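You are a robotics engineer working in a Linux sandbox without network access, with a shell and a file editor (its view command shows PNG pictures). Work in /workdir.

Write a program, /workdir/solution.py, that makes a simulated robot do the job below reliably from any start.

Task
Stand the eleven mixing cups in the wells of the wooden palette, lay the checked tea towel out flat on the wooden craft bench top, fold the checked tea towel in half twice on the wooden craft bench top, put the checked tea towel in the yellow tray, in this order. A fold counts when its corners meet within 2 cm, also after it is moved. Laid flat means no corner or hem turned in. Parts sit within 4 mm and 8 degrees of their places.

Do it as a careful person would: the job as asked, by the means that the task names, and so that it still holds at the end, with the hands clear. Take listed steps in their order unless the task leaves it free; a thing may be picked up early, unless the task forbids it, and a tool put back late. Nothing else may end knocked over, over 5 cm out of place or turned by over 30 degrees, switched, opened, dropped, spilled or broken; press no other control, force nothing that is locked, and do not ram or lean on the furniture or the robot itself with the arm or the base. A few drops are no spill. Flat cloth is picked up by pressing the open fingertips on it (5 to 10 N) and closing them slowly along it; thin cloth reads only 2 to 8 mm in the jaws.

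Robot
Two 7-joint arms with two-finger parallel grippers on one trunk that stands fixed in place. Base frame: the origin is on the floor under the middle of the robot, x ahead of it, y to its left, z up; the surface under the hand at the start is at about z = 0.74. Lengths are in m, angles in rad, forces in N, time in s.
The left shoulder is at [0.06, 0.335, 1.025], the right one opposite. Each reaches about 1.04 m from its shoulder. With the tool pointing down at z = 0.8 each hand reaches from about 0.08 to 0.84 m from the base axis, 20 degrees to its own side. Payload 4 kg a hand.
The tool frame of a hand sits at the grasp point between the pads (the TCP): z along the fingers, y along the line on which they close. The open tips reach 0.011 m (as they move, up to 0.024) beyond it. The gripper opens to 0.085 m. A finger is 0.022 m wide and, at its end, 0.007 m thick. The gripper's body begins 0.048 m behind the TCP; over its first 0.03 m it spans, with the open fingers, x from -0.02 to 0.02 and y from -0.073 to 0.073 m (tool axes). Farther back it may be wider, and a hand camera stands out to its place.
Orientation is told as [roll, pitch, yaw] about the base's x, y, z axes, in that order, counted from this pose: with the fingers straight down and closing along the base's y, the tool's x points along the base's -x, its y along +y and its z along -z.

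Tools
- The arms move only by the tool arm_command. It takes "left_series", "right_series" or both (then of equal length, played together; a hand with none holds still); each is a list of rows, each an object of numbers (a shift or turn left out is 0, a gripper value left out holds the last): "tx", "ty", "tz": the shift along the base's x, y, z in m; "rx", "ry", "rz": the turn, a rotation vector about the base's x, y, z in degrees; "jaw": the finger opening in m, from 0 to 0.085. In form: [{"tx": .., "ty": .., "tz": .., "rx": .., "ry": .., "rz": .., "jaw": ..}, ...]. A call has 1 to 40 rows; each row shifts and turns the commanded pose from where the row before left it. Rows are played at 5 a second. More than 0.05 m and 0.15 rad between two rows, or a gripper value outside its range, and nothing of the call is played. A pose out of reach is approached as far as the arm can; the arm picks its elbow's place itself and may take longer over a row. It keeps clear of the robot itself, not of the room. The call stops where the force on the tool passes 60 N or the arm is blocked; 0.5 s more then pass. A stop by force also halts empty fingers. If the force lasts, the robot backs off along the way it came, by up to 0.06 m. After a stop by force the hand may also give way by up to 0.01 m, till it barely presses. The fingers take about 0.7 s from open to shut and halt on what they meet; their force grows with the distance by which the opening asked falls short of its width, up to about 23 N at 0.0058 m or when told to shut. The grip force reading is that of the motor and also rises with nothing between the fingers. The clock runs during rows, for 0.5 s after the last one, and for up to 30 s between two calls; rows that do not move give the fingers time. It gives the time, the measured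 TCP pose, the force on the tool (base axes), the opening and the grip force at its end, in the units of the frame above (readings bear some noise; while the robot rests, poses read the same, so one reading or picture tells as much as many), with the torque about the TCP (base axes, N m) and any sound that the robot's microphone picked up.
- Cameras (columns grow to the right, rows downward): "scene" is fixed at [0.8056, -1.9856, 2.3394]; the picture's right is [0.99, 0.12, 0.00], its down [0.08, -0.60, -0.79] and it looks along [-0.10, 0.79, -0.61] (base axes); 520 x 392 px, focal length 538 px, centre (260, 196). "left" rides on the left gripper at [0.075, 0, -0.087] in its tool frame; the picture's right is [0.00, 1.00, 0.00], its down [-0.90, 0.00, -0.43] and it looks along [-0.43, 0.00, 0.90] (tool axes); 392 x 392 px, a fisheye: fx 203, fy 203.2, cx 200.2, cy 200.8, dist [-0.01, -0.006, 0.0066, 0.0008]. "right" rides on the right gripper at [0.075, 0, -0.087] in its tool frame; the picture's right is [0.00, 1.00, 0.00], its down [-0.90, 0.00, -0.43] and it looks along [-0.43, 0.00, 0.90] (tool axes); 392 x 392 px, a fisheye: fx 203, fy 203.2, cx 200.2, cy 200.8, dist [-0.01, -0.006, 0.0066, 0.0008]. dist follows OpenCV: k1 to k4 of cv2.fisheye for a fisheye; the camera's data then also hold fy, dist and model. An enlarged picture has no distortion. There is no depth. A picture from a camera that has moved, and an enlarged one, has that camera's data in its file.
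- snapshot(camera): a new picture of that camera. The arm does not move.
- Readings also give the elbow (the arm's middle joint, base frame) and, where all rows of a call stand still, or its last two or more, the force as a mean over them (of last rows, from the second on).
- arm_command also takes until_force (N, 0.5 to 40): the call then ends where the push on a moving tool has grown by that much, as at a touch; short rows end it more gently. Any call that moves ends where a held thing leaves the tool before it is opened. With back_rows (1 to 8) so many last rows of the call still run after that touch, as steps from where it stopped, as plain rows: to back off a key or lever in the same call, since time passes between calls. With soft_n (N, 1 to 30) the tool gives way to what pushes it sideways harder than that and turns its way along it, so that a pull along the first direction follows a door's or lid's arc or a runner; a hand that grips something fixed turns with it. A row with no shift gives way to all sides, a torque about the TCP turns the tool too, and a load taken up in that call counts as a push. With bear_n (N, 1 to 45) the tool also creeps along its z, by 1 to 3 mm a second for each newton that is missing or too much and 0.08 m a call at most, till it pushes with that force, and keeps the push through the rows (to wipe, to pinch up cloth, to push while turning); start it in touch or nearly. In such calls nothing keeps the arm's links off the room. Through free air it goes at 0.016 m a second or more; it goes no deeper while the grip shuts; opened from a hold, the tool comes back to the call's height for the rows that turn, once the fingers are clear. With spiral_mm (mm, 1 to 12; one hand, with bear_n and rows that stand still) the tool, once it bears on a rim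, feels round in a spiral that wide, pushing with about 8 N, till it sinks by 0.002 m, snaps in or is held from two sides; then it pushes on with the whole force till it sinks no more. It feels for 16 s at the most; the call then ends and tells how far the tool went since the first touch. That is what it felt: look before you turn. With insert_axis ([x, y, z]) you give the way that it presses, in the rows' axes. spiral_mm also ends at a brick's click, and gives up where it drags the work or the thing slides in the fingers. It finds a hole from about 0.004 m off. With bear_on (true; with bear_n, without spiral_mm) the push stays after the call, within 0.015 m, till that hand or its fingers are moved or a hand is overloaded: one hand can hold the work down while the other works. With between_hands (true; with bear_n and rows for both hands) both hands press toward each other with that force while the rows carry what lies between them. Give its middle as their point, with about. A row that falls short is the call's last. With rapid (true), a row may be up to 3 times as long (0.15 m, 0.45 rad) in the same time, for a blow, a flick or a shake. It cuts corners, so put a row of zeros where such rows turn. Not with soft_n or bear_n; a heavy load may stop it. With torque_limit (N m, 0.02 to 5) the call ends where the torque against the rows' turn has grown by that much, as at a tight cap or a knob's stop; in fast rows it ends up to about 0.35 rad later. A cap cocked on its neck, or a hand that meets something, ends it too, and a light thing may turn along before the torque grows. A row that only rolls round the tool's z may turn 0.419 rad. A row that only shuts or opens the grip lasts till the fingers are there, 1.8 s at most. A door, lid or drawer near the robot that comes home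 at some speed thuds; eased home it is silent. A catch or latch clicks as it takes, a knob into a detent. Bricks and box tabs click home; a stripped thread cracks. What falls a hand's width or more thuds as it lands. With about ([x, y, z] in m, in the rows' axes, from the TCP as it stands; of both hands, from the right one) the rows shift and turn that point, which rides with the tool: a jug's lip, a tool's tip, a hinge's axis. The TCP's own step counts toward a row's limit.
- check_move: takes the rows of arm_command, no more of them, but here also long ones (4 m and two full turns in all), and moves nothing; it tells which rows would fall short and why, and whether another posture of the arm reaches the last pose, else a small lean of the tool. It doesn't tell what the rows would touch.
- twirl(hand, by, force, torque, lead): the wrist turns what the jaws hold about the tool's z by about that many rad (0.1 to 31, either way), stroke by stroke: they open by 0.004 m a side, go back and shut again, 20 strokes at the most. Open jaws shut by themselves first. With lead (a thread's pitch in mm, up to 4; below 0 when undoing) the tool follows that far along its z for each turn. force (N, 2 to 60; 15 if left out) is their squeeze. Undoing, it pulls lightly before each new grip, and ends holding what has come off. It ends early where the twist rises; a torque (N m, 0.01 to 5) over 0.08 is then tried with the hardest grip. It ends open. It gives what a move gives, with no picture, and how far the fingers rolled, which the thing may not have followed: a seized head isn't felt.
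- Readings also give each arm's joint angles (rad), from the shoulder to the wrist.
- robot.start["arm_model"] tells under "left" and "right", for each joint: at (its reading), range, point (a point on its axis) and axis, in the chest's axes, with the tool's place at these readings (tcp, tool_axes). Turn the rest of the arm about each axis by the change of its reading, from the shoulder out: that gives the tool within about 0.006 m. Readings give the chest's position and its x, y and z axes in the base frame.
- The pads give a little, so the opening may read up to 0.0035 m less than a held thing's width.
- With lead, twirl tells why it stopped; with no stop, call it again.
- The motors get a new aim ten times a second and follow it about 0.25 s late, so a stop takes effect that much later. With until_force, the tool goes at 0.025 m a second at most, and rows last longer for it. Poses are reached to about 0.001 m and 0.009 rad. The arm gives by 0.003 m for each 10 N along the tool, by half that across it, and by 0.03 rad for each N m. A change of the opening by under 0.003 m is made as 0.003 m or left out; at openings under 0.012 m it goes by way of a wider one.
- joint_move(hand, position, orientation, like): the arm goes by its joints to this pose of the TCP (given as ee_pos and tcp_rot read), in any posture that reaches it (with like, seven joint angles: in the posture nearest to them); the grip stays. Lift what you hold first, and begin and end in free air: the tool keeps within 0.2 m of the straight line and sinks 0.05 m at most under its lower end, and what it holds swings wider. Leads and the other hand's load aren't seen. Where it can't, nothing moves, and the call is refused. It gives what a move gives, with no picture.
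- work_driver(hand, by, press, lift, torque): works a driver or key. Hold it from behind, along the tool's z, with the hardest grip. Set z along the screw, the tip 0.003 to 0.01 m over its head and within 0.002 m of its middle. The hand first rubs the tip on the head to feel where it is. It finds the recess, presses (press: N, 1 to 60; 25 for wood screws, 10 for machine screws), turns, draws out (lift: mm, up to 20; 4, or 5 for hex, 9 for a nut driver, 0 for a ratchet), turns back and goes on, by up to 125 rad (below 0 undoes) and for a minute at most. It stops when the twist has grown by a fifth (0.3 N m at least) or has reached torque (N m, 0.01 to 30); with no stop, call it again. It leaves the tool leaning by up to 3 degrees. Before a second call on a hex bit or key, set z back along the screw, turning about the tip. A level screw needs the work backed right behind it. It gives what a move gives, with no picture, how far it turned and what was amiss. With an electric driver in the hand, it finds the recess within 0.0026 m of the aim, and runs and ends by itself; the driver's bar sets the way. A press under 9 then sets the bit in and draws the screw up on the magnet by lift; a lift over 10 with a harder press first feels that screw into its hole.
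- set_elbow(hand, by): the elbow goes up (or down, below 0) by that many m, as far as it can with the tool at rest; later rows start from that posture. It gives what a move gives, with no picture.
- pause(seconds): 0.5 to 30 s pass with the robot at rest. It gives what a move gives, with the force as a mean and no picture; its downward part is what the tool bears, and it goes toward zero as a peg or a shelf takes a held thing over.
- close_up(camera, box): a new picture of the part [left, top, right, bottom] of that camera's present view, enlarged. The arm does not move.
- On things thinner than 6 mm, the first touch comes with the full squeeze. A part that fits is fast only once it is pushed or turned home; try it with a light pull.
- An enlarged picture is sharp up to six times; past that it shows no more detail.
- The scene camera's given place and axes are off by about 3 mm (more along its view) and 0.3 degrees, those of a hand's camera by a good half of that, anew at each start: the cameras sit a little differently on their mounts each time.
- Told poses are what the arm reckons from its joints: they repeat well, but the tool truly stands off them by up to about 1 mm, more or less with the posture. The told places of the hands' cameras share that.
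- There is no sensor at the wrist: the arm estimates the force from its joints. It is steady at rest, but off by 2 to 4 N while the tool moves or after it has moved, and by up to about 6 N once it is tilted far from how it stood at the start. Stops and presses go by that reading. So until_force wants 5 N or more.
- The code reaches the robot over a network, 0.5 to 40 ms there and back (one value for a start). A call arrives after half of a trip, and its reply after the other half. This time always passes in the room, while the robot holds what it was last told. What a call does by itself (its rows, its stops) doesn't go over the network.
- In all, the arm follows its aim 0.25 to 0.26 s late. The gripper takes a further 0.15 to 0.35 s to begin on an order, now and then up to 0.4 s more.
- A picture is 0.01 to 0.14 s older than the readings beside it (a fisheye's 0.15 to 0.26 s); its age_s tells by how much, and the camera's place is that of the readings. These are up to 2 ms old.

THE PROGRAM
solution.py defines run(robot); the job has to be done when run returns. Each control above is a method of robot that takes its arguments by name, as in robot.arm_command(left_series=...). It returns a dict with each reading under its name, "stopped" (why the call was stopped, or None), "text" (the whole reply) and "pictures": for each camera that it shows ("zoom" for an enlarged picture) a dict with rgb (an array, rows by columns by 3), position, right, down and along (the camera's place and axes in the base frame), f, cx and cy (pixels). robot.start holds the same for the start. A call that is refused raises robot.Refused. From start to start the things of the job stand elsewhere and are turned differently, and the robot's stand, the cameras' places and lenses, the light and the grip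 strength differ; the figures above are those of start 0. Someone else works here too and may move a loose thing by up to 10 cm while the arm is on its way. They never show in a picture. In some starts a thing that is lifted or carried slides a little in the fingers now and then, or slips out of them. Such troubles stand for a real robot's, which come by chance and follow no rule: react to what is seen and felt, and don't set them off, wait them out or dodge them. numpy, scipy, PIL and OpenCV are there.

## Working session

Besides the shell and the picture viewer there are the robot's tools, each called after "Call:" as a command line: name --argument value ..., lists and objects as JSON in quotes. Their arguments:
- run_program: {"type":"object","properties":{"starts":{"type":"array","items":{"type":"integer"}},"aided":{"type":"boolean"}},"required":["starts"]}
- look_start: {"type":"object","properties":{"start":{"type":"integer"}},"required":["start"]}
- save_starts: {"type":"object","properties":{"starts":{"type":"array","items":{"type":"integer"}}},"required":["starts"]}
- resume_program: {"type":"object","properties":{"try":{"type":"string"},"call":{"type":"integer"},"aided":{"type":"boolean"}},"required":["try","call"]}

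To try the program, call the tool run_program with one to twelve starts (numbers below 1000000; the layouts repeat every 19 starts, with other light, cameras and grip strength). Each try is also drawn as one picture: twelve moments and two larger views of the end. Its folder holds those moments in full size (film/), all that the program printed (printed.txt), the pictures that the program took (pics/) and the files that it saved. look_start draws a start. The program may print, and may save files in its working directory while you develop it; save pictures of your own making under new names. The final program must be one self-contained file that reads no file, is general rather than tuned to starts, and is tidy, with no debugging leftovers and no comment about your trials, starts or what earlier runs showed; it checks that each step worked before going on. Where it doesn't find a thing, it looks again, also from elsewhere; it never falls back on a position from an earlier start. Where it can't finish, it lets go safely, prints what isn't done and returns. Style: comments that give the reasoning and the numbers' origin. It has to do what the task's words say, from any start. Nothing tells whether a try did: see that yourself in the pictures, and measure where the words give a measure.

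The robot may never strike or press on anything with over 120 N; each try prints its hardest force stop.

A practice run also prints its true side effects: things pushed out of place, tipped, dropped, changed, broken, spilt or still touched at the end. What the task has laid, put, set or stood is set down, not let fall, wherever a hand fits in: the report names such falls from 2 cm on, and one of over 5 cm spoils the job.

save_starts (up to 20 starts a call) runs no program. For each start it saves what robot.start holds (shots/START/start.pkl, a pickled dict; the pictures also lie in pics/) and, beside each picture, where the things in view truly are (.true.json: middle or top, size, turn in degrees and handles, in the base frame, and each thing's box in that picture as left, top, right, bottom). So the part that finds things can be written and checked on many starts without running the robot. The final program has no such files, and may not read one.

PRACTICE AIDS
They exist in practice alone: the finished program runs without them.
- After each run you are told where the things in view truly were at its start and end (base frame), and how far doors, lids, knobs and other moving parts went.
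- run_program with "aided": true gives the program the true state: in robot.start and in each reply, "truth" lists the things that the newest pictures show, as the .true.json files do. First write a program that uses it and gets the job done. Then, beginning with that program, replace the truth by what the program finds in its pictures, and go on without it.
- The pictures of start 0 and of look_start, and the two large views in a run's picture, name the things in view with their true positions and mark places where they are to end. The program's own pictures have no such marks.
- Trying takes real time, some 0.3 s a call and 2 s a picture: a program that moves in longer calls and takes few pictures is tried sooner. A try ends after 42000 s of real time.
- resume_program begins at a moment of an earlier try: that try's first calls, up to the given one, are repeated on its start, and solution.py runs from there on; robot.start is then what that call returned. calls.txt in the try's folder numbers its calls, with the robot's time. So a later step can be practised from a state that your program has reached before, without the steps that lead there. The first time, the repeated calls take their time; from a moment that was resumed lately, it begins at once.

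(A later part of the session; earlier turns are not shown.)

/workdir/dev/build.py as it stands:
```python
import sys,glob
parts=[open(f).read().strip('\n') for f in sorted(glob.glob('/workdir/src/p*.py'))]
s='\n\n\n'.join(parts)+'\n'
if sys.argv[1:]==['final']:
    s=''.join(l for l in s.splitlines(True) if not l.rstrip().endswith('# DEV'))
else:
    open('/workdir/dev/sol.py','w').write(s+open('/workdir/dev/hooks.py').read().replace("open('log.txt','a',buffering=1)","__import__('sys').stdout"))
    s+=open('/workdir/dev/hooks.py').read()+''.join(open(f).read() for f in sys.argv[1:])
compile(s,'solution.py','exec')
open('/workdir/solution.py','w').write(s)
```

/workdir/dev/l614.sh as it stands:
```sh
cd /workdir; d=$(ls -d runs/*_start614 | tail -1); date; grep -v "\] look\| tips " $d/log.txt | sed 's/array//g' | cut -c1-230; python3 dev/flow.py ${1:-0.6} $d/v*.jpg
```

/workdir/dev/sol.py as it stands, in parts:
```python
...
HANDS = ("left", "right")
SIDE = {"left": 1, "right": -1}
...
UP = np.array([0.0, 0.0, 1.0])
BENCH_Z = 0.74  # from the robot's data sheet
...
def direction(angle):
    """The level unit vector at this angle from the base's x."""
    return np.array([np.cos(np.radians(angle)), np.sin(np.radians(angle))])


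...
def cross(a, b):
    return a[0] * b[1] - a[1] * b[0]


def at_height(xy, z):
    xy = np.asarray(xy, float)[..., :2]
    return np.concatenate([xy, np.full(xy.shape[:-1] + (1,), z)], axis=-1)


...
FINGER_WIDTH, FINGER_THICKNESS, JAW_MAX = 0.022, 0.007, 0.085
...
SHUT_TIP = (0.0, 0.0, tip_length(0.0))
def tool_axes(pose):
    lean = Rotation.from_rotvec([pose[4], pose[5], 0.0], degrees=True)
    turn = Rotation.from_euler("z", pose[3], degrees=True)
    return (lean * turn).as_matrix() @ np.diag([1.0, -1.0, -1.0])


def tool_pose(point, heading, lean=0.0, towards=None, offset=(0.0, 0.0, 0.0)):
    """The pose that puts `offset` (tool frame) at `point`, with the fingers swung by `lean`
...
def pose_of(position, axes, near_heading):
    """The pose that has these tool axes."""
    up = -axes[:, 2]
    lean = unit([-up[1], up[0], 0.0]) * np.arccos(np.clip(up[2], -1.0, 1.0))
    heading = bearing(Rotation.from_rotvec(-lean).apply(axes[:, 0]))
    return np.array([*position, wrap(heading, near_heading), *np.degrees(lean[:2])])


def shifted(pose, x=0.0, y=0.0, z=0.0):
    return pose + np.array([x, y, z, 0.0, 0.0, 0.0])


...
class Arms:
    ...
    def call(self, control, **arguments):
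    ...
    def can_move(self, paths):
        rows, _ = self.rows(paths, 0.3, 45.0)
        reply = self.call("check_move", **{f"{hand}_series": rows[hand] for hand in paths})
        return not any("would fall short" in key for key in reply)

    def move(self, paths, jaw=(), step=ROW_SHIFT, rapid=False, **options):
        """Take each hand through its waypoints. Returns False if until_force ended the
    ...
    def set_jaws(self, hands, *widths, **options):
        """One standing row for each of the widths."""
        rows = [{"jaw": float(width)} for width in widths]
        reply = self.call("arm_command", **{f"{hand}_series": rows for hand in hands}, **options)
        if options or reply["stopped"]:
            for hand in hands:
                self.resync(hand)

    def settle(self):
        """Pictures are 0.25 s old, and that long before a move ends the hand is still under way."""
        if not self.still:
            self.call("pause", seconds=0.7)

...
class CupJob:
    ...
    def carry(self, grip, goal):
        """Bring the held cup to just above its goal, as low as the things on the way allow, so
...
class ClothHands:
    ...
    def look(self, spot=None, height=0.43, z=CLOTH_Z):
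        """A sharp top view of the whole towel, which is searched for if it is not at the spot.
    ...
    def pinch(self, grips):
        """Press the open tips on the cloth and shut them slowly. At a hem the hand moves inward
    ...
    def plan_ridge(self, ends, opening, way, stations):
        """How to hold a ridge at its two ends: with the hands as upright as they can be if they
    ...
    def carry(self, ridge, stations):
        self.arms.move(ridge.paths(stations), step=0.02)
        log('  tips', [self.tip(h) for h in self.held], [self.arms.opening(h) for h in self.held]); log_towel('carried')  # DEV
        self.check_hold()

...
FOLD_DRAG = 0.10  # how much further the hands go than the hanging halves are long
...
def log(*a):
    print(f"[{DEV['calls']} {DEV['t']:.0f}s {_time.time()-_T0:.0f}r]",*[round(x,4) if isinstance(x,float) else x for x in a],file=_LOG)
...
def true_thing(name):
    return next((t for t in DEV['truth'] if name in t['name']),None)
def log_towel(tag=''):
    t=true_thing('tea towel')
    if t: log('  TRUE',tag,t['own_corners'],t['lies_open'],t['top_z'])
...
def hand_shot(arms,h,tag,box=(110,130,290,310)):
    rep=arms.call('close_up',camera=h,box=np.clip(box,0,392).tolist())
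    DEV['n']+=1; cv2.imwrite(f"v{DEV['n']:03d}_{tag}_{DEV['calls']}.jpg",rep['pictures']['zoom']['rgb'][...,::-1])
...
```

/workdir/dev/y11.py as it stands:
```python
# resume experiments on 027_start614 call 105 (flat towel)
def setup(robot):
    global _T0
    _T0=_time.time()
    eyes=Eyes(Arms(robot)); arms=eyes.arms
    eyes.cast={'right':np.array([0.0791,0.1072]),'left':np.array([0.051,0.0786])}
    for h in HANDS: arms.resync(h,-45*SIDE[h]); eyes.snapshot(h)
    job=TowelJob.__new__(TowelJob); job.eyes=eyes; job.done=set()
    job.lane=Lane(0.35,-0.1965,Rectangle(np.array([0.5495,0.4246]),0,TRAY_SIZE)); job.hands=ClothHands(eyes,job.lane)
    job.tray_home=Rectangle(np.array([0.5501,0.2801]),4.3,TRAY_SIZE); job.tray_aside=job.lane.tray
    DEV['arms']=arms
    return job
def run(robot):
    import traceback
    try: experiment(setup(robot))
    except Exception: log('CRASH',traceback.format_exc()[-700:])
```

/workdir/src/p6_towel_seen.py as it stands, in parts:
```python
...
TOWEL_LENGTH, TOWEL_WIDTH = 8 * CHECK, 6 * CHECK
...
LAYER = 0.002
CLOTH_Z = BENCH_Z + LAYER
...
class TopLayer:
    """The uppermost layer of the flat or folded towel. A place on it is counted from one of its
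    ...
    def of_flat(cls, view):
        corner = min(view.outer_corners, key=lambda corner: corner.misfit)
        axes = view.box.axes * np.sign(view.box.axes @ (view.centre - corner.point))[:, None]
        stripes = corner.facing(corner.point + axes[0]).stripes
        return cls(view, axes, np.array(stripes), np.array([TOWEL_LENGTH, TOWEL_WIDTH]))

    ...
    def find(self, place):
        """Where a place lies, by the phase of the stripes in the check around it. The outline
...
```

View /workdir/runs/062_start614/film.png

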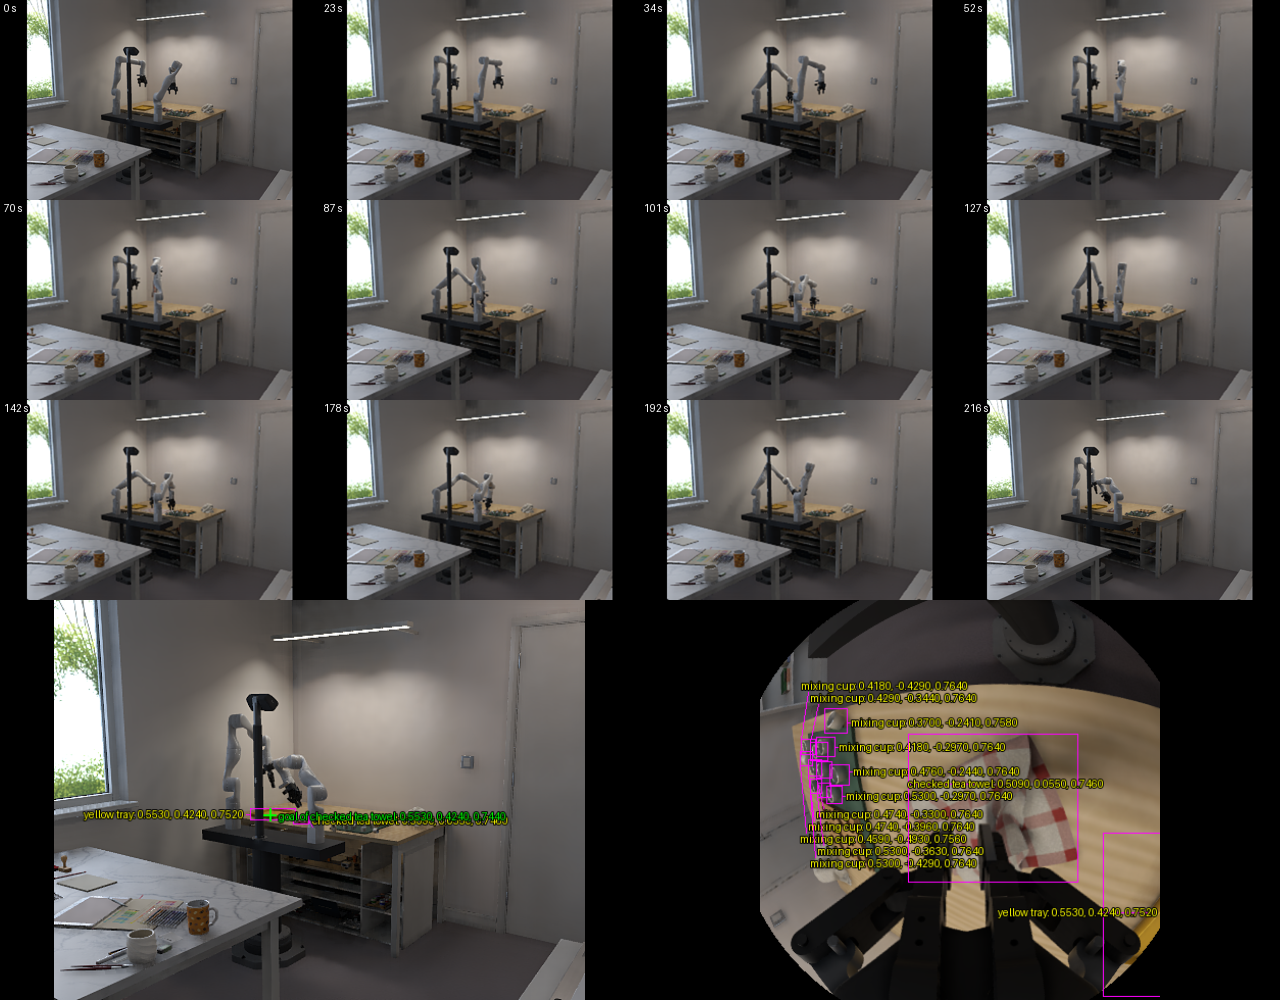

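```bash
cd /workdir; P=runs/062_start614/pics; python3 - <<'E'
import cv2,numpy as np
P='runs/062_start614/pics/'
ims=[cv2.resize(cv2.imread(P+f),(600,600),interpolation=cv2.INTER_CUBIC) for f in ('162_zoom.png','168_zoom.png','173_zoom.png','179_zoom.png','180_zoom.png','183_right.png')]
cv2.imwrite('view/m.jpg',np.vstack([np.hstack(ims[:3]),np.hstack(ims[3:])]))
E
```

```text
(no output)
```

View /workdir/view/m.jpg

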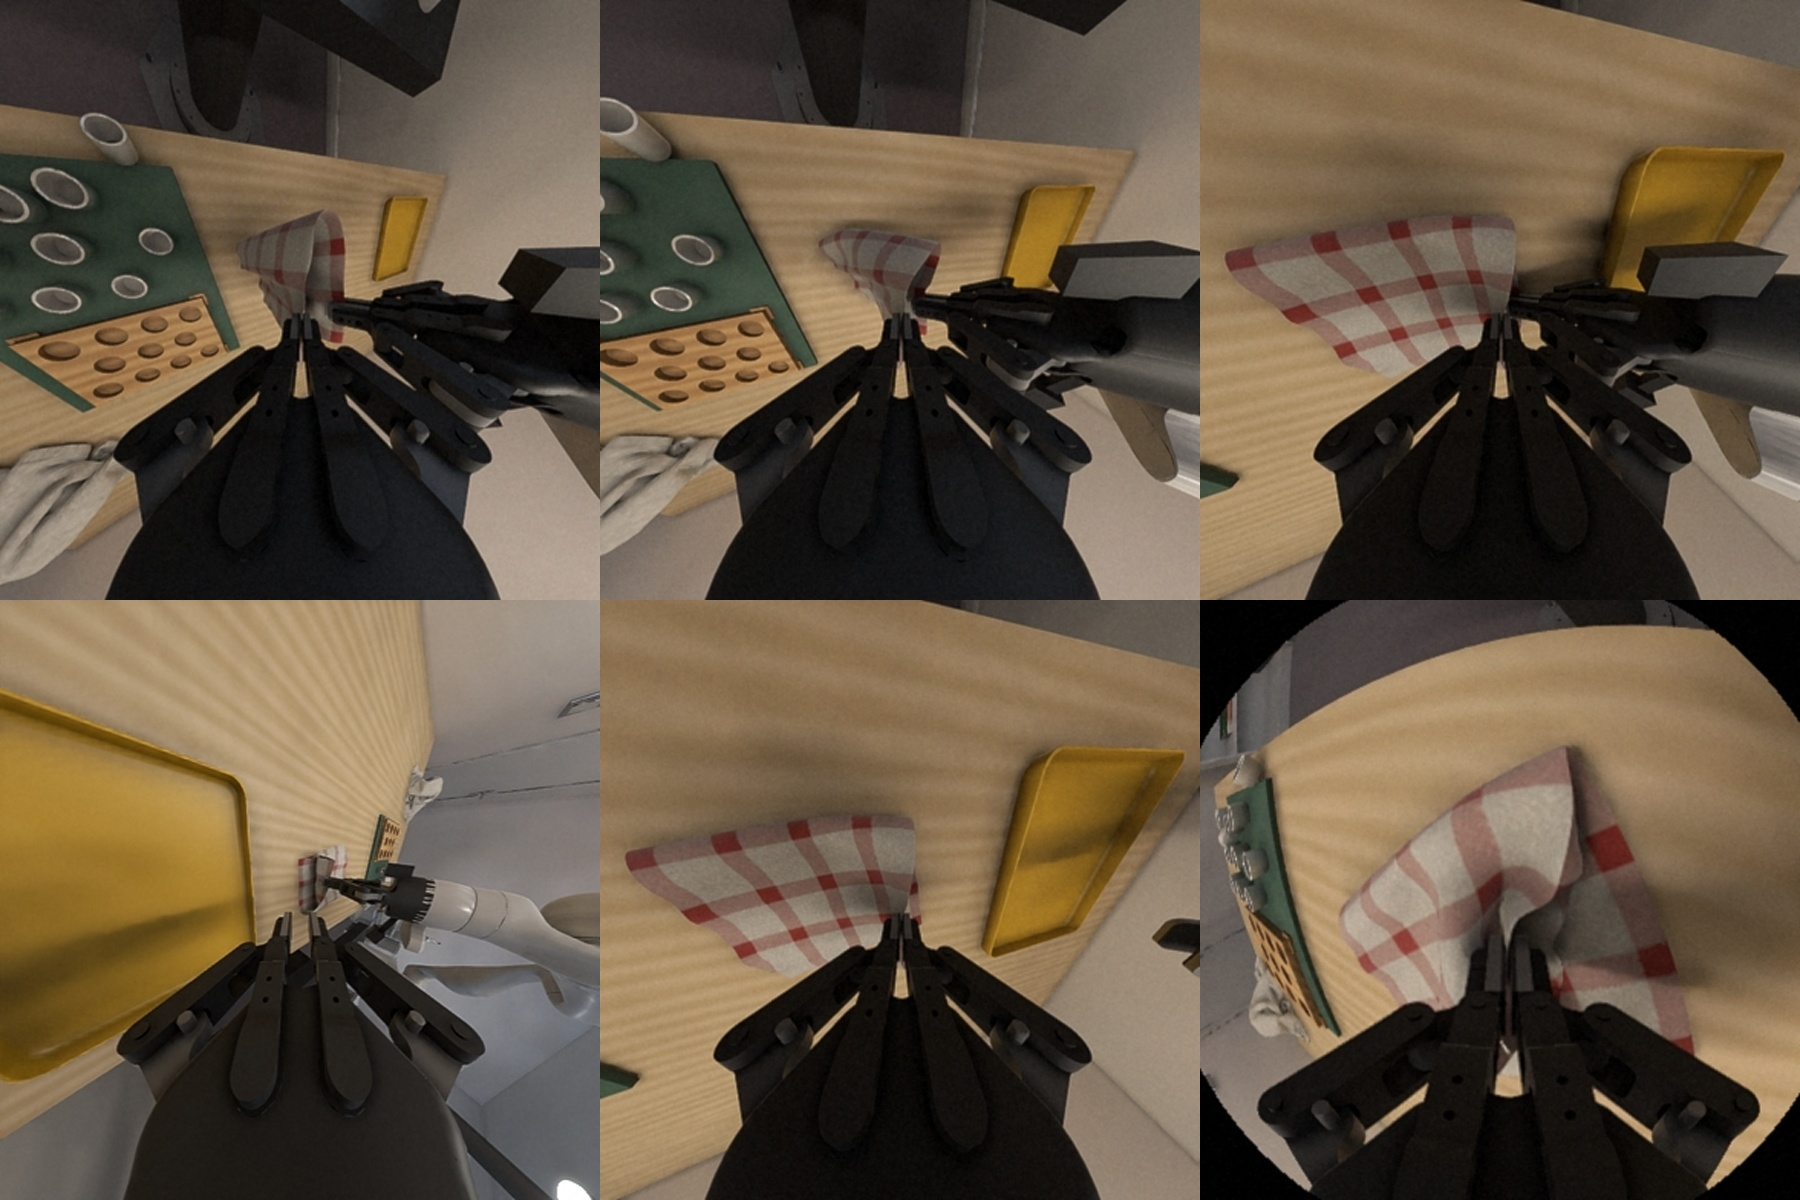

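```bash
cd /workdir; cat > dev/e15.py <<'E'
def book_pose(ridge, grip, tip, spin, tilt, pitch=0):
    """tilt: fingers towards the inside of the book; pitch: nose up"""
    side = SIDE[grip.hand]
    lean = lambda angle, towards: Rotation.from_rotvec(angle * np.cross(UP, at_height(direction(side * towards), 0)), degrees=True)
    turn = Rotation.from_euler("z", ridge.turn - side * spin, degrees=True)
    axes = (lean(tilt, 180 - spin) * lean(pitch, 90 - spin) * turn).as_matrix() @ tool_axes(tool_pose(np.zeros(3), grip.heading, grip.lean))
    tip = np.asarray(tip) + [0, 0, BENCH_Z + FINGER_WIDTH / 2 * abs(axes[2, 0])]
    return pose_of(tip - axes @ SHUT_TIP, axes, grip.heading + ridge.turn - side * spin)
def book(ridge, x, y, z, gap, psi, spin, tilts, pitch=0, dx=0):
    """x, y, z of the left (leading) tip"""
    tips = dict(left=(x, y, z), right=(x + dx, y - gap * direction(psi)[0], z + gap * direction(psi)[1]))
    return {g.hand: book_pose(ridge, g, tips[g.hand], spin, t, pitch) for g, t in zip(ridge.grips, tilts)}
def series(ridge, stations):
    P = [book(ridge, *s) for s in stations]
    return {h: [p[h] for p in P] for h in HANDS}
def corners(arms, tag, pics=('left',), box=(20, 20, 372, 372)):
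    arms.settle()
    for h in pics: hand_shot(arms, h, tag, box)
    if not pics: arms.call('snapshot', camera='right')
    t = true_thing('tea towel')
    if not t: return log(tag, 'no truth')
    C = np.array(t['own_corners']); D = np.linalg.norm(C[:, None] - C, axis=-1)
    log(tag, 'GAP', round(D.max() * 1000), 'mean', C.mean(0).round(3), ((C - C.mean(0)) * 1000).round().astype(int).tolist(), 'mid', t.get('centre'))
def fold1(hands, sheet, inset):
    lane = hands.lane
    ends = np.array([sheet.find((TOWEL_LENGTH / 2, across)) for across in (inset, TOWEL_WIDTH - inset)])
    end = np.array([max(lane.edge_x + 0.02, 0.35) + TOWEL_LENGTH / 2 - 0.012, max(lane.right_y + 0.035 + TOWEL_WIDTH / 2, -0.04)])
    way, tilt = direction(0), 20
    line, hanging = np.mean(ends, axis=0), TOWEL_LENGTH / 2 - 0.016
    start = end - (hanging + FOLD_DRAG) * way
    lifting = [(line + (0.15 + 0.85 * share) * (start - line), hanging + 0.035, share * tilt, share) for share in np.linspace(0, 1, 5)]
    laying = [(point, height, tilt) for point, height in ((start + 0.02 * way, hanging + 0.006), (start + 0.08 * way, hanging - 0.025),
        (end - 0.05 * way, 0.03), (end - 0.03 * way, 0.018), (end, 0.018))]
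    ridge = hands.plan_ridge(ends, 0.04, way, lifting + laying)
    hands.pinch(ridge.grips); hands.carry(ridge, lifting); hands.carry(ridge, laying)
    log('RIDGE', ridge.turn, [(g.hand, g.point, g.heading, g.lean) for g in ridge.grips], end)
    hands.arms.call('snapshot', camera='right'); log_towel('fold1')
    return ridge, end
X, H, HANG = 0.55, 0.225, TOWEL_LENGTH / 2 - 0.016
def shut_book(hands, ridge, end, gap=0.038, x=X):
    arms = hands.arms; span = np.linalg.norm(ridge.grips[0].point - ridge.grips[1].point); y0 = hands.lane.right_y + 0.09
    up = [(end[0] - 0.03, end[1] + span / 2, 0.1, span - 0.002, 0, 0, (0, 0)), (0.47, end[1] + span / 2, H, span - 0.002, 0, 0, (0, 0))]
    arms.move(series(ridge, up), step=0.02); corners(arms, 'hang', ())
    closing = [(0.47 + (x - 0.47) * t, end[1] + (y0 - end[1]) * t + c / 2, H, c, 0, spin, (tilt, tilt)) for t, c, spin, tilt in
                ((0.3, 0.91 * span, 30, 8), (0.6, 0.66 * span, 60, 18), (0.85, max(0.4 * span, gap + 0.02), 80, 30), (1, gap, 85, 30))]
    arms.move(series(ridge, closing), step=0.012)
def lay_book(hands, ridge, name, gap=0.038, spin=85, pitch=0, psi=45, drag=0.09, touch=0.06, x=X, end_pitch=0, step=0.02, dx=0, back=True):
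    arms = hands.arms; ys = hands.lane.right_y + 0.09 + gap / 2; ye = ys + HANG + drag
    top = (x, ys, H, gap, 0, spin, (30, 30), pitch, dx)
    L = [(x, y, z, gap, p, spin, tilts, q, dx) for y, z, p, tilts, q in ((ys + 0.02, HANG + 0.012, psi * 0.55, (35, 25), pitch), (ys + 0.02 + touch, HANG - 0.03, psi, (42, 18), pitch),
         (ye - 0.05, 0.03, psi, (45, 15), end_pitch), (ye - 0.025, 0.014, psi, (45, 15), end_pitch), (ye, 0.012, psi, (45, 15), end_pitch))]
    if not arms.can_move(series(ridge, [top] + L)): log(name, 'cannot'); return
    arms.move(series(ridge, [top])); corners(arms, name + ' closed', ())
    arms.move(series(ridge, L), step=step); corners(arms, name + ' LAID')
    if back: arms.move(series(ridge, [(x, ye - 0.1, 0.14, gap, psi / 2, spin, (38, 22), 0, dx), (x, ys + 0.08, H, gap, 0, spin, (30, 30), 0, dx)]), step=0.03)
    return ye
def leave_book(hands, ridge, ye, x=X):
    arms = hands.arms
    arms.set_jaws(['left'], 0.016)
    arms.move({'left': [shifted(arms.aim['left'], 0, 0.04, 0.02), shifted(arms.aim['left'], 0, 0.14, 0.12)]}, step=0.015)
    R = ridge.grips[1]
    arms.move({'right': [book_pose(ridge, R, (x, ye - 0.018, 0.025), 88, -10), book_pose(ridge, R, (x, ye - 0.01, 0.02), 90, -25)]}, step=0.01)
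    corners(arms, 'down', ())
    arms.set_jaws(['right'], 0.02)
    arms.move({'right': [shifted(arms.aim['right'], 0, 0.04, 0.025), shifted(arms.aim['right'], 0, 0.03, 0.1)]}, step=0.015)
    hands.held.clear(); arms.move({'right': tool_pose((0.5, -0.1, 0.95), 90)}, rapid=True)
    view = hands.look(np.array([x - 0.03, ye - 0.08]), 0.3, CLOTH_Z + 3 * LAYER)
    corners(arms, 'END', ())
E
cat > dev/x1.py <<'E'
def experiment(job):
    hands = job.hands
    ridge, end = fold1(hands, TopLayer.of_flat(hands.look()), 0.045)
    shut_book(hands, ridge, end)
    lay_book(hands, ridge, 'base')
    lay_book(hands, ridge, 'noseup', pitch=25, x=0.5, gap=0.042)
    lay_book(hands, ridge, 'nosedown', pitch=-20, gap=0.042)
    lay_book(hands, ridge, 'spin65', spin=65, gap=0.045)
    lay_book(hands, ridge, 'psi25', psi=25)
    lay_book(hands, ridge, 'shallow', touch=0.11, drag=0.12)
    ye = lay_book(hands, ridge, 'base2', back=False)
    leave_book(hands, ridge, ye)
E
python3 dev/build.py dev/y11.py dev/e15.py dev/x1.py; KIN=1 N=30 timeout 500 python3 dev/mock.py 614 exp 2>&1 | tail -60 | cut -c1-200
```

```text
[17 37s 8r]   TRUE fold1 [[0.697, -0.13, 0.741], [0.683, 0.26, 0.741], [0.39, 0.25, 0.741], [0.404, -0.14, 0.741]] 1 0.74
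[20 41s 9r] hang GAP 489 mean [0.544 0.06  0.741] [[153, -190, 0], [140, 200, 0], [-153, 190, 0], [-139, -200, 0]] mid None
[25 47s 10r] base closed GAP 489 mean [0.544 0.06  0.741] [[153, -190, 0], [140, 200, 0], [-153, 190, 0], [-139, -200, 0]] mid None
[28 52s 11r] base LAID GAP 489 mean [0.544 0.06  0.741] [[153, -190, 0], [140, 200, 0], [-153, 190, 0], [-139, -200, 0]] mid None
[33 57s 12r] noseup closed GAP 489 mean [0.544 0.06  0.741] [[153, -190, 0], [140, 200, 0], [-153, 190, 0], [-139, -200, 0]] mid None
[36 62s 13r] noseup LAID GAP 489 mean [0.544 0.06  0.741] [[153, -190, 0], [140, 200, 0], [-153, 190, 0], [-139, -200, 0]] mid None
[41 67s 14r] nosedown closed GAP 489 mean [0.544 0.06  0.741] [[153, -190, 0], [140, 200, 0], [-153, 190, 0], [-139, -200, 0]] mid None
[44 73s 15r] nosedown LAID GAP 489 mean [0.544 0.06  0.741] [[153, -190, 0], [140, 200, 0], [-153, 190, 0], [-139, -200, 0]] mid None
[49 77s 16r] spin65 closed GAP 489 mean [0.544 0.06  0.741] [[153, -190, 0], [140, 200, 0], [-153, 190, 0], [-139, -200, 0]] mid None
[52 83s 17r] spin65 LAID GAP 489 mean [0.544 0.06  0.741] [[153, -190, 0], [140, 200, 0], [-153, 190, 0], [-139, -200, 0]] mid None
[57 87s 18r] psi25 closed GAP 489 mean [0.544 0.06  0.741] [[153, -190, 0], [140, 200, 0], [-153, 190, 0], [-139, -200, 0]] mid None
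[60 93s 19r] psi25 LAID GAP 489 mean [0.544 0.06  0.741] [[153, -190, 0], [140, 200, 0], [-153, 190, 0], [-139, -200, 0]] mid None
[65 97s 20r] shallow closed GAP 489 mean [0.544 0.06  0.741] [[153, -190, 0], [140, 200, 0], [-153, 190, 0], [-139, -200, 0]] mid None
[66 102s 20r]   ELBOW y 0.4144
[68 103s 21r] shallow LAID GAP 489 mean [0.544 0.06  0.741] [[153, -190, 0], [140, 200, 0], [-153, 190, 0], [-139, -200, 0]] mid None
[73 108s 22r] base2 closed GAP 489 mean [0.544 0.06  0.741] [[153, -190, 0], [140, 200, 0], [-153, 190, 0], [-139, -200, 0]] mid None
[76 113s 22r] base2 LAID GAP 489 mean [0.544 0.06  0.741] [[153, -190, 0], [140, 200, 0], [-153, 190, 0], [-139, -200, 0]] mid None
[78 117s 23r]   ELBOW y 0.4604
[81 120s 23r] down GAP 489 mean [ 0.565 -0.037  0.741] [[-190, -154, 0], [200, -139, 0], [190, 154, 0], [-200, 140, 0]] mid None
[94 132s 30r] look [([0.381, 0.152], 0, 0.04), ([0.392, -0.136], 1, 0.05), ([0.574, 0.158], 1, 0.05), ([0.584, -0.129], 2, 0.06)] hems [6.0, 4.0, 4.0, 6.0, 6.0, 4.0, 4.0,
[94 132s 30r]   TRUE  [[0.585, -0.131, 0.741], [0.575, 0.161, 0.741], [0.38, 0.155, 0.741], [0.39, -0.138, 0.741]] 1 0.74
[95 132s 30r] END GAP 352 mean [0.483 0.012 0.741] [[102, -143, 0], [92, 149, 0], [-103, 143, 0], [-93, -150, 0]] mid None
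3 clear 0.211 | l [0.42  0.34  1.006] span,q5,q6,q6,q7,ely [0.51 0.02 1.24 1.39 1.58 0.34] | r [ 0.57  -0.016  1.059] span,q5,q6,q6,q7,ely [ 0.71  0.25  1.41  1.79  0.92 -0.21]
11 clear 0.024 | l [0.442 0.056 0.828] span,q5,q6,q6,q7,ely [0.49 0.05 0.84 1.2  1.37 0.34] | r [0.645 0.063 0.828] span,q5,q6,q6,q7,ely [ 0.72  0.24  1.51  1.74  0.8  -0.12]
12 clear 0.026 | l [0.442 0.056 0.743] span,q5,q6,q6,q7,ely [0.48 0.04 0.62 0.75 0.62 0.18] | r [0.645 0.063 0.743] span,q5,q6,q6,q7,ely [ 0.72  0.07  1.32  1.43  0.58 -0.12]
13 clear 0.032 | l [0.442 0.056 0.743] span,q5,q6,q6,q7,ely [0.48 0.04 0.62 0.62 0.62 0.16] | r [0.645 0.063 0.743] span,q5,q6,q6,q7,ely [ 0.71  0.07  1.32  1.32  0.58 -0.12]
14 clear 0.030 | l [0.442 0.056 0.763] span,q5,q6,q6,q7,ely [0.48 0.04 0.64 0.67 0.62 0.17] | r [0.645 0.063 0.763] span,q5,q6,q6,q7,ely [ 0.71  0.07  1.34  1.36  0.58 -0.12]
15 clear 0.027 | l [0.274 0.086 0.954] span,q5,q6,q6,q7,ely [0.52 0.13 0.71 1.32 0.91 0.28] | r [ 0.274 -0.116  0.954] span,q5,q6,q6,q7,ely [ 0.72  0.23  1.34  1.67  2.03 -0.12]
16 clear 0.063 | l [0.553 0.086 0.758] span,q5,q6,q6,q7,ely [0.66 0.12 1.24 1.42 1.15 0.27] | r [ 0.553 -0.116  0.758] span,q5,q6,q6,q7,ely [ 0.65  0.26  1.25  1.41  2.   -0.18]
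18 clear 0.061 | l [0.47  0.086 0.965] span,q5,q6,q6,q7,ely [0.63 0.1  0.97 1.31 1.13 0.26] | r [ 0.47  -0.114  0.965] span,q5,q6,q6,q7,ely [ 0.62  0.25  0.95  1.3   1.94 -0.19]
21 clear 0.021 | l [ 0.55  -0.088  0.965] span,q5,q6,q6,q7,ely [0.59 0.16 0.8  1.2  2.43 0.33] | r [ 0.55  -0.125  0.965] span,q5,q6,q6,q7,ely [ 0.53  0.53  0.91  1.18  1.83 -0.23]
23 clear 0.021 | l [ 0.55  -0.088  0.965] span,q5,q6,q6,q7,ely [0.59 0.06 0.89 0.89 2.43 0.3 ] | r [ 0.55  -0.125  0.965] span,q5,q6,q6,q7,ely [ 0.53  0.51  1.05  1.05  0.05 -0.34]
26 clear 0.017 | l [0.55  0.181 0.752] span,q5,q6,q6,q7,ely [0.57 0.13 0.46 0.82 3.16 0.59] | r [0.55  0.155 0.778] span,q5,q6,q6,q7,ely [ 0.63  0.48  0.85  1.03  0.64 -0.11]
29 clear 0.018 | l [ 0.55  -0.008  0.965] span,q5,q6,q6,q7,ely [0.56 0.11 0.53 0.88 3.11 0.58] | r [ 0.55  -0.045  0.965] span,q5,q6,q6,q7,ely [ 0.62  0.47  0.86  0.97  0.6  -0.13]
31 clear 0.022 | l [ 0.5   -0.086  0.969] span,q5,q6,q6,q7,ely [0.66 0.03 1.02 1.42 2.53 0.35] | r [ 0.5   -0.127  0.969] span,q5,q6,q6,q7,ely [ 0.61  0.46  1.13  1.57  0.1  -0.32]
34 clear 0.020 | l [0.5   0.183 0.752] span,q5,q6,q6,q7,ely [0.65 0.09 0.36 1.36 3.22 0.61] | r [0.5   0.154 0.781] span,q5,q6,q6,q7,ely [ 0.63  0.41  0.74  1.56  0.68 -0.11]
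37 clear 0.022 | l [ 0.5   -0.006  0.965] span,q5,q6,q6,q7,ely [0.51 0.07 0.42 0.79 3.17 0.59] | r [ 0.5   -0.047  0.965] span,q5,q6,q6,q7,ely [ 0.58  0.49  0.75  0.9   0.64 -0.13]
39 clear 0.016 | l [ 0.55  -0.086  0.968] span,q5,q6,q6,q7,ely [0.51 0.21 0.42 0.7  2.48 0.34] | r [ 0.55  -0.127  0.968] span,q5,q6,q6,q7,ely [ 0.48  0.63  0.51  0.81  0.14 -0.33]
42 clear 0.013 | l [0.55  0.183 0.752] span,q5,q6,q6,q7,ely [ 0.49  0.5  -0.08  0.6   2.85  0.63] | r [0.55  0.154 0.781] span,q5,q6,q6,q7,ely [ 0.63  0.57  0.45  0.89  0.64 -0.11]
45 clear 0.022 | l [ 0.55  -0.006  0.965] span,q5,q6,q6,q7,ely [0.56 0.48 0.59 0.92 2.8  0.61] | r [ 0.55  -0.047  0.965] span,q5,q6,q6,q7,ely [ 0.62  0.46  0.86  0.97  0.6  -0.13]
47 clear 0.022 | l [ 0.55  -0.084  0.965] span,q5,q6,q6,q7,ely [0.55 0.38 0.71 0.86 2.2  0.38] | r [ 0.55  -0.129  0.965] span,q5,q6,q6,q7,ely [ 0.53  0.54  0.8   0.93  0.23 -0.32]
50 clear 0.018 | l [0.55  0.185 0.752] span,q5,q6,q6,q7,ely [0.53 0.74 0.   0.63 2.32 0.61] | r [0.55  0.153 0.783] span,q5,q6,q6,q7,ely [ 0.62  0.5   0.75  0.85  1.02 -0.1 ]
53 clear 0.020 | l [ 0.55  -0.004  0.965] span,q5,q6,q6,q7,ely [0.51 0.7  0.11 0.7  2.27 0.59] | r [ 0.55  -0.049  0.965] span,q5,q6,q6,q7,ely [ 0.6   0.46  0.7   0.76  0.99 -0.12]
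55 clear 0.021 | l [ 0.55  -0.088  0.965] span,q5,q6,q6,q7,ely [0.59 0.47 0.76 0.94 2.15 0.38] | r [ 0.55  -0.125  0.965] span,q5,q6,q6,q7,ely [ 0.53  0.46  0.8   1.03  0.34 -0.32]
58 clear 0.021 | l [0.55  0.181 0.752] span,q5,q6,q6,q7,ely [0.57 0.63 0.53 0.88 2.75 0.63] | r [0.55  0.147 0.768] span,q5,q6,q6,q7,ely [ 0.63  0.42  0.81  1.01  0.66 -0.12]
61 clear 0.021 | l [ 0.55  -0.008  0.965] span,q5,q6,q6,q7,ely [0.56 0.61 0.62 0.94 2.69 0.62] | r [ 0.55  -0.045  0.965] span,q5,q6,q6,q7,ely [ 0.61  0.41  0.82  0.96  0.62 -0.14]
63 clear 0.021 | l [ 0.55  -0.088  0.965] span,q5,q6,q6,q7,ely [0.59 0.48 0.94 0.95 2.2  0.39] | r [ 0.55  -0.125  0.965] span,q5,q6,q6,q7,ely [ 0.54  0.43  0.97  1.02  0.12 -0.34]
66 clear 0.017 | l [0.55  0.211 0.752] span,q5,q6,q6,q7,ely [0.57 0.64 0.59 0.88 2.79 0.65] | r [0.55  0.185 0.778] span,q5,q6,q6,q7,ely [ 0.65  0.4   0.88  1.01  0.74 -0.1 ]
69 clear 0.018 | l [ 0.55  -0.008  0.965] span,q5,q6,q6,q7,ely [0.56 0.62 0.68 0.95 2.73 0.64] | r [ 0.55  -0.045  0.965] span,q5,q6,q6,q7,ely [ 0.64  0.38  0.87  0.95  0.71 -0.12]
71 clear 0.021 | l [ 0.55  -0.088  0.965] span,q5,q6,q6,q7,ely [0.59 0.5  0.94 0.95 2.19 0.39] | r [ 0.55  -0.125  0.965] span,q5,q6,q6,q7,ely [ 0.54  0.4   0.97  1.01  0.14 -0.34]
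74 clear 0.017 | l [0.55  0.181 0.752] span,q5,q6,q6,q7,ely [0.57 0.67 0.54 0.89 2.72 0.64] | r [0.55  0.155 0.778] span,q5,q6,q6,q7,ely [ 0.63  0.37  0.84  1.    0.72 -0.12]
77 clear 0.018 | l [0.55  0.181 0.752] span,q5,q6,q6,q7,ely [0.48 0.66 0.64 0.64 2.72 0.64]
78 clear 0.028 | l [0.55  0.321 0.872] span,q5,q6,q6,q7,ely [0.53 0.65 0.68 1.1  2.89 0.69]
79 clear 0.095 | r [0.495 0.099 0.755] span,q5,q6,q6,q7,ely [ 0.72  0.14  1.04  1.71  0.89 -0.  ]
82 clear 0.095 | r [0.495 0.099 0.755] span,q5,q6,q6,q7,ely [ 0.72  0.14  1.71  1.71  0.89 -0.  ]
83 clear 0.095 | r [0.475 0.101 0.849] span,q5,q6,q6,q7,ely [0.72 0.14 1.72 1.84 0.92 0.  ]
84 clear 0.148 | r [ 0.5   -0.1    0.926] span,q5,q6,q6,q7,ely [ 0.71  0.23  1.16  1.73  0.92 -0.03]
85 clear 0.158 | l [0.42  0.34  1.006] span,q5,q6,q6,q7,ely [0.52 0.48 1.07 1.27 2.78 0.68] | r [0.52  0.027 0.929] span,q5,q6,q6,q7,ely [ 0.63  0.23  1.17  1.33  0.91 -0.2 ]
88 clear 0.199 | l [0.42  0.34  1.006] span,q5,q6,q6,q7,ely [0.48 0.25 1.27 1.27 1.33 0.42] | r [ 0.483 -0.079  0.929] span,q5,q6,q6,q7,ely [ 0.59  0.22  1.16  1.24  0.87 -0.24]
mock time 132.00000000000003
```

```bash
cd /workdir; cat > dev/x1.py <<'E'
def experiment(job):
    hands = job.hands
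    ridge, end = fold1(hands, TopLayer.of_flat(hands.look()), 0.045)
    shut_book(hands, ridge, end)
    lay_book(hands, ridge, 'base')
    lay_book(hands, ridge, 'noseup', pitch=25, x=0.52, gap=0.042, end_pitch=10)
    lay_book(hands, ridge, 'psi25', psi=25)
    lay_book(hands, ridge, 'shallow', touch=0.11, drag=0.11)
    lay_book(hands, ridge, 'spin100', spin=100, gap=0.045)
    lay_book(hands, ridge, 'spin65', spin=65, gap=0.045, pitch=12, end_pitch=12)
    ye = lay_book(hands, ridge, 'base2', back=False)
    leave_book(hands, ridge, ye)
E
python3 dev/build.py dev/y11.py dev/e15.py dev/x1.py
```

```text
(no output)
```

Call:
resume_program --try "061_start614" --call 105 --aided true

```text
start 614: the program ran to its end; ended at 290 s after 93 calls; force stops 0; side effects: towel tray was pushed out of place; picture: runs/063_start614/film.png
truly, at the start (base frame, m): mixing cup middle [0.37, -0.241, 0.758], turned -164.0 degrees; mixing cup middle [0.418, -0.297, 0.764], turned -90.0 degrees; mixing cup middle [0.429, -0.344, 0.764], turned -93.0 degrees; mixing cup middle [0.418, -0.429, 0.764], turned -90.0 degrees; mixing cup middle [0.476, -0.244, 0.764], turned -93.0 degrees; mixing cup middle [0.474, -0.33, 0.764], turned -90.0 degrees; mixing cup middle [0.474, -0.396, 0.764], turned -90.0 degrees; mixing cup middle [0.459, -0.493, 0.756], turned 177.0 degrees; mixing cup middle [0.53, -0.297, 0.764], turned -90.0 degrees; mixing cup middle [0.53, -0.363, 0.764], turned -90.0 degrees; mixing cup middle [0.53, -0.429, 0.764], turned -90.0 degrees; checked tea towel middle [0.577, -0.058, 0.756], its own corners [[0.531, -0.104, 0.741], [0.517, 0.024, 0.741], [0.614, 0.053, 0.741], [0.62, -0.137, 0.741]], 29% lying open; towel tray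 top [0.552, 0.28, 0.744], turned -86.0 degrees; cup board middle [0.56, -0.33, 0.748], turned -90.0 degrees; wooden palette middle [0.65, -0.33, 0.758], turned -90.0 degrees; yellow tray middle [0.552, 0.28, 0.752], turned -86.0 degrees
truly, at the end (base frame, m): mixing cup middle [0.37, -0.241, 0.758], turned -164.0 degrees; mixing cup middle [0.418, -0.297, 0.764], turned -90.0 degrees; mixing cup middle [0.429, -0.344, 0.764], turned -93.0 degrees; mixing cup middle [0.476, -0.244, 0.764], turned -93.0 degrees; mixing cup middle [0.474, -0.33, 0.764], turned -90.0 degrees; mixing cup middle [0.53, -0.297, 0.764], turned -90.0 degrees; mixing cup middle [0.53, -0.363, 0.764], turned -90.0 degrees; checked tea towel middle [0.515, 0.073, 0.748], its own corners [[0.612, 0.028, 0.741], [0.616, 0.025, 0.743], [0.623, 0.043, 0.742], [0.613, 0.023, 0.744]], 25% lying open; wooden craft bench top top [0.745, -0.005, 0.74], turned -90.0 degrees; towel tray top [0.553, 0.424, 0.744], turned -90.0 degrees; yellow tray middle [0.553, 0.424, 0.752], turned -90.0 degrees; cup board middle [0.56, -0.33, 0.748], turned -90.0 degrees; wooden palette middle [0.65, -0.33, 0.758], turned -90.0 degrees
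```

```bash
cd /workdir; sh dev/l614.sh 1.0
```

```text
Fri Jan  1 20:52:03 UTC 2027
[9 150s 7r]   TRUE  [[0.689, 0.232, 0.741], [0.691, -0.159, 0.741], [0.406, -0.172, 0.741], [0.395, 0.218, 0.741]] 0.98 0.75
[10 150s 8r]   ridge [('left', ([0.6463, 0.0348]), 2, 0), ('right', ([0.445 , 0.0273]), 2, 0)]
[13 164s 68r] pinched [('left', ([0.6463, 0.0348]), 0.002, ([1.7, 0. , 8. ]), 0.7653), ('right', ([0.445 , 0.0273]), 0.002, ([0.2, 1.5, 7.9]), 0.7651)]
[14 165s 76r]   lifted [0.002, 0.002]
[15 171s 129r]   TRUE carried [[0.249, 0.133, 0.778], [0.263, 0.123, 0.773], [0.271, -0.162, 0.772], [0.261, -0.143, 0.777]] 0.12 0.969
[16 176s 169r]   TRUE carried [[0.375, 0.133, 0.743], [0.376, 0.127, 0.741], [0.382, -0.169, 0.741], [0.382, -0.159, 0.743]] 0.49 0.773
[16 176s 169r] RIDGE 87.8698 [('left', ([0.6463, 0.0348]), 2.1301887439100824, 0), ('right', ([0.445 , 0.0273]), 2.1301887439100824, 0)] [ 0.5532 -0.0151]
[17 176s 170r]   TRUE fold1 [[0.375, 0.133, 0.743], [0.376, 0.127, 0.741], [0.382, -0.169, 0.741], [0.382, -0.159, 0.743]] 0.49 0.773
[20 180s 212r] hang GAP 296 mean [ 0.466 -0.012  0.784] [[-6, 146, 0], [10, 138, -1], [-2, -150, 0], [-1, -135, 2]] mid [0.47, -0.015, 0.877]
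[25 186s 268r] base closed GAP 71 mean [ 0.602 -0.085  0.791] [[-6, 43, -3], [0, 0, 1], [13, -25, 3], [-7, -18, -2]] mid [0.538, -0.107, 0.876]
[26 191s 310r]   ELBOW y 0.5199
[28 192s 320r] base LAID GAP 31 mean [0.61  0.006 0.742] [[2, 6, -1], [3, 2, 1], [12, 2, 2], [-16, -10, -1]] mid [0.534, 0.09, 0.748]
[33 198s 369r] noseup closed GAP 76 mean [ 0.532 -0.083  0.791] [[-5, 38, -3], [12, 13, 5], [9, -14, 0], [-17, -37, -2]] mid [0.496, -0.107, 0.885]
[36 204s 427r] noseup LAID GAP 41 mean [0.555 0.046 0.744] [[3, 3, -4], [13, 0, -3], [3, 15, -1], [-20, -18, 6]] mid [0.496, 0.096, 0.756]
[41 211s 481r] psi25 closed GAP 42 mean [ 0.592 -0.089  0.792] [[-3, 21, -6], [2, 9, 0], [13, -9, 4], [-12, -19, 4]] mid [0.539, -0.108, 0.875]
[44 218s 543r] psi25 LAID GAP 40 mean [0.604 0.027 0.747] [[4, 19, -6], [9, 11, -4], [3, -15, 4], [-15, -14, 7]] mid [0.534, 0.091, 0.75]
[49 224s 591r] shallow closed GAP 41 mean [ 0.595 -0.091  0.792] [[-1, 19, -4], [-1, 16, 1], [14, -14, 2], [-12, -20, 3]] mid [0.538, -0.108, 0.876]
[52 231s 652r] shallow LAID GAP 27 mean [0.613 0.034 0.742] [[0, -4, -1], [1, -8, 1], [13, 10, 0], [-12, 1, 2]] mid [0.537, 0.113, 0.748]
[57 236s 694r] spin100 closed GAP 44 mean [ 0.594 -0.088  0.791] [[0, 20, -6], [0, 9, 0], [14, -9, 4], [-14, -21, 2]] mid [0.537, -0.107, 0.876]
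[60 242s 745r] spin100 LAID GAP 22 mean [0.6   0.02  0.742] [[-4, 5, -1], [-3, -3, 1], [11, 6, -1], [-6, -8, -1]] mid [0.527, 0.099, 0.751]
[65 248s 803r] spin65 closed GAP 49 mean [ 0.583 -0.09   0.79 ] [[-1, 25, -4], [-6, 12, 1], [17, -14, 2], [-10, -23, 1]] mid [0.535, -0.109, 0.879]
[66 254s 853r]   ELBOW y 0.5521
[68 255s 863r] spin65 LAID GAP 34 mean [0.61  0.045 0.744] [[-14, 7, -3], [-2, -8, -3], [18, 2, 7], [-4, -3, -1]] mid [0.538, 0.099, 0.754]
[73 261s 915r] base2 closed GAP 43 mean [ 0.593 -0.089  0.792] [[-10, 16, -6], [-4, 15, 0], [20, -13, 3], [-7, -18, 2]] mid [0.539, -0.106, 0.875]
[76 267s 968r] base2 LAID GAP 19 mean [0.616 0.025 0.743] [[-5, 4, -2], [-1, -1, 0], [9, 4, 4], [-5, -8, -2]] mid [0.537, 0.094, 0.75]
[81 276s 1034r] down GAP 21 mean [0.616 0.028 0.742] [[-5, -1, -1], [-1, -3, 1], [6, 12, 0], [-2, -8, 1]] mid [0.517, 0.069, 0.748]
[84 283s 1064r]   elbow left [-0.0476  0.1074 -0.031 ]
[92 290s 1075r]   TRUE  [[0.612, 0.028, 0.741], [0.616, 0.025, 0.743], [0.623, 0.043, 0.742], [0.613, 0.023, 0.744]] 0.25 0.782
[93 290s 1076r] END GAP 22 mean [0.616 0.03  0.742] [[-4, -2, -1], [0, -5, 1], [7, 13, 0], [-3, -7, 2]] mid [0.515, 0.073, 0.748]
(788, 1859, 3)
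```

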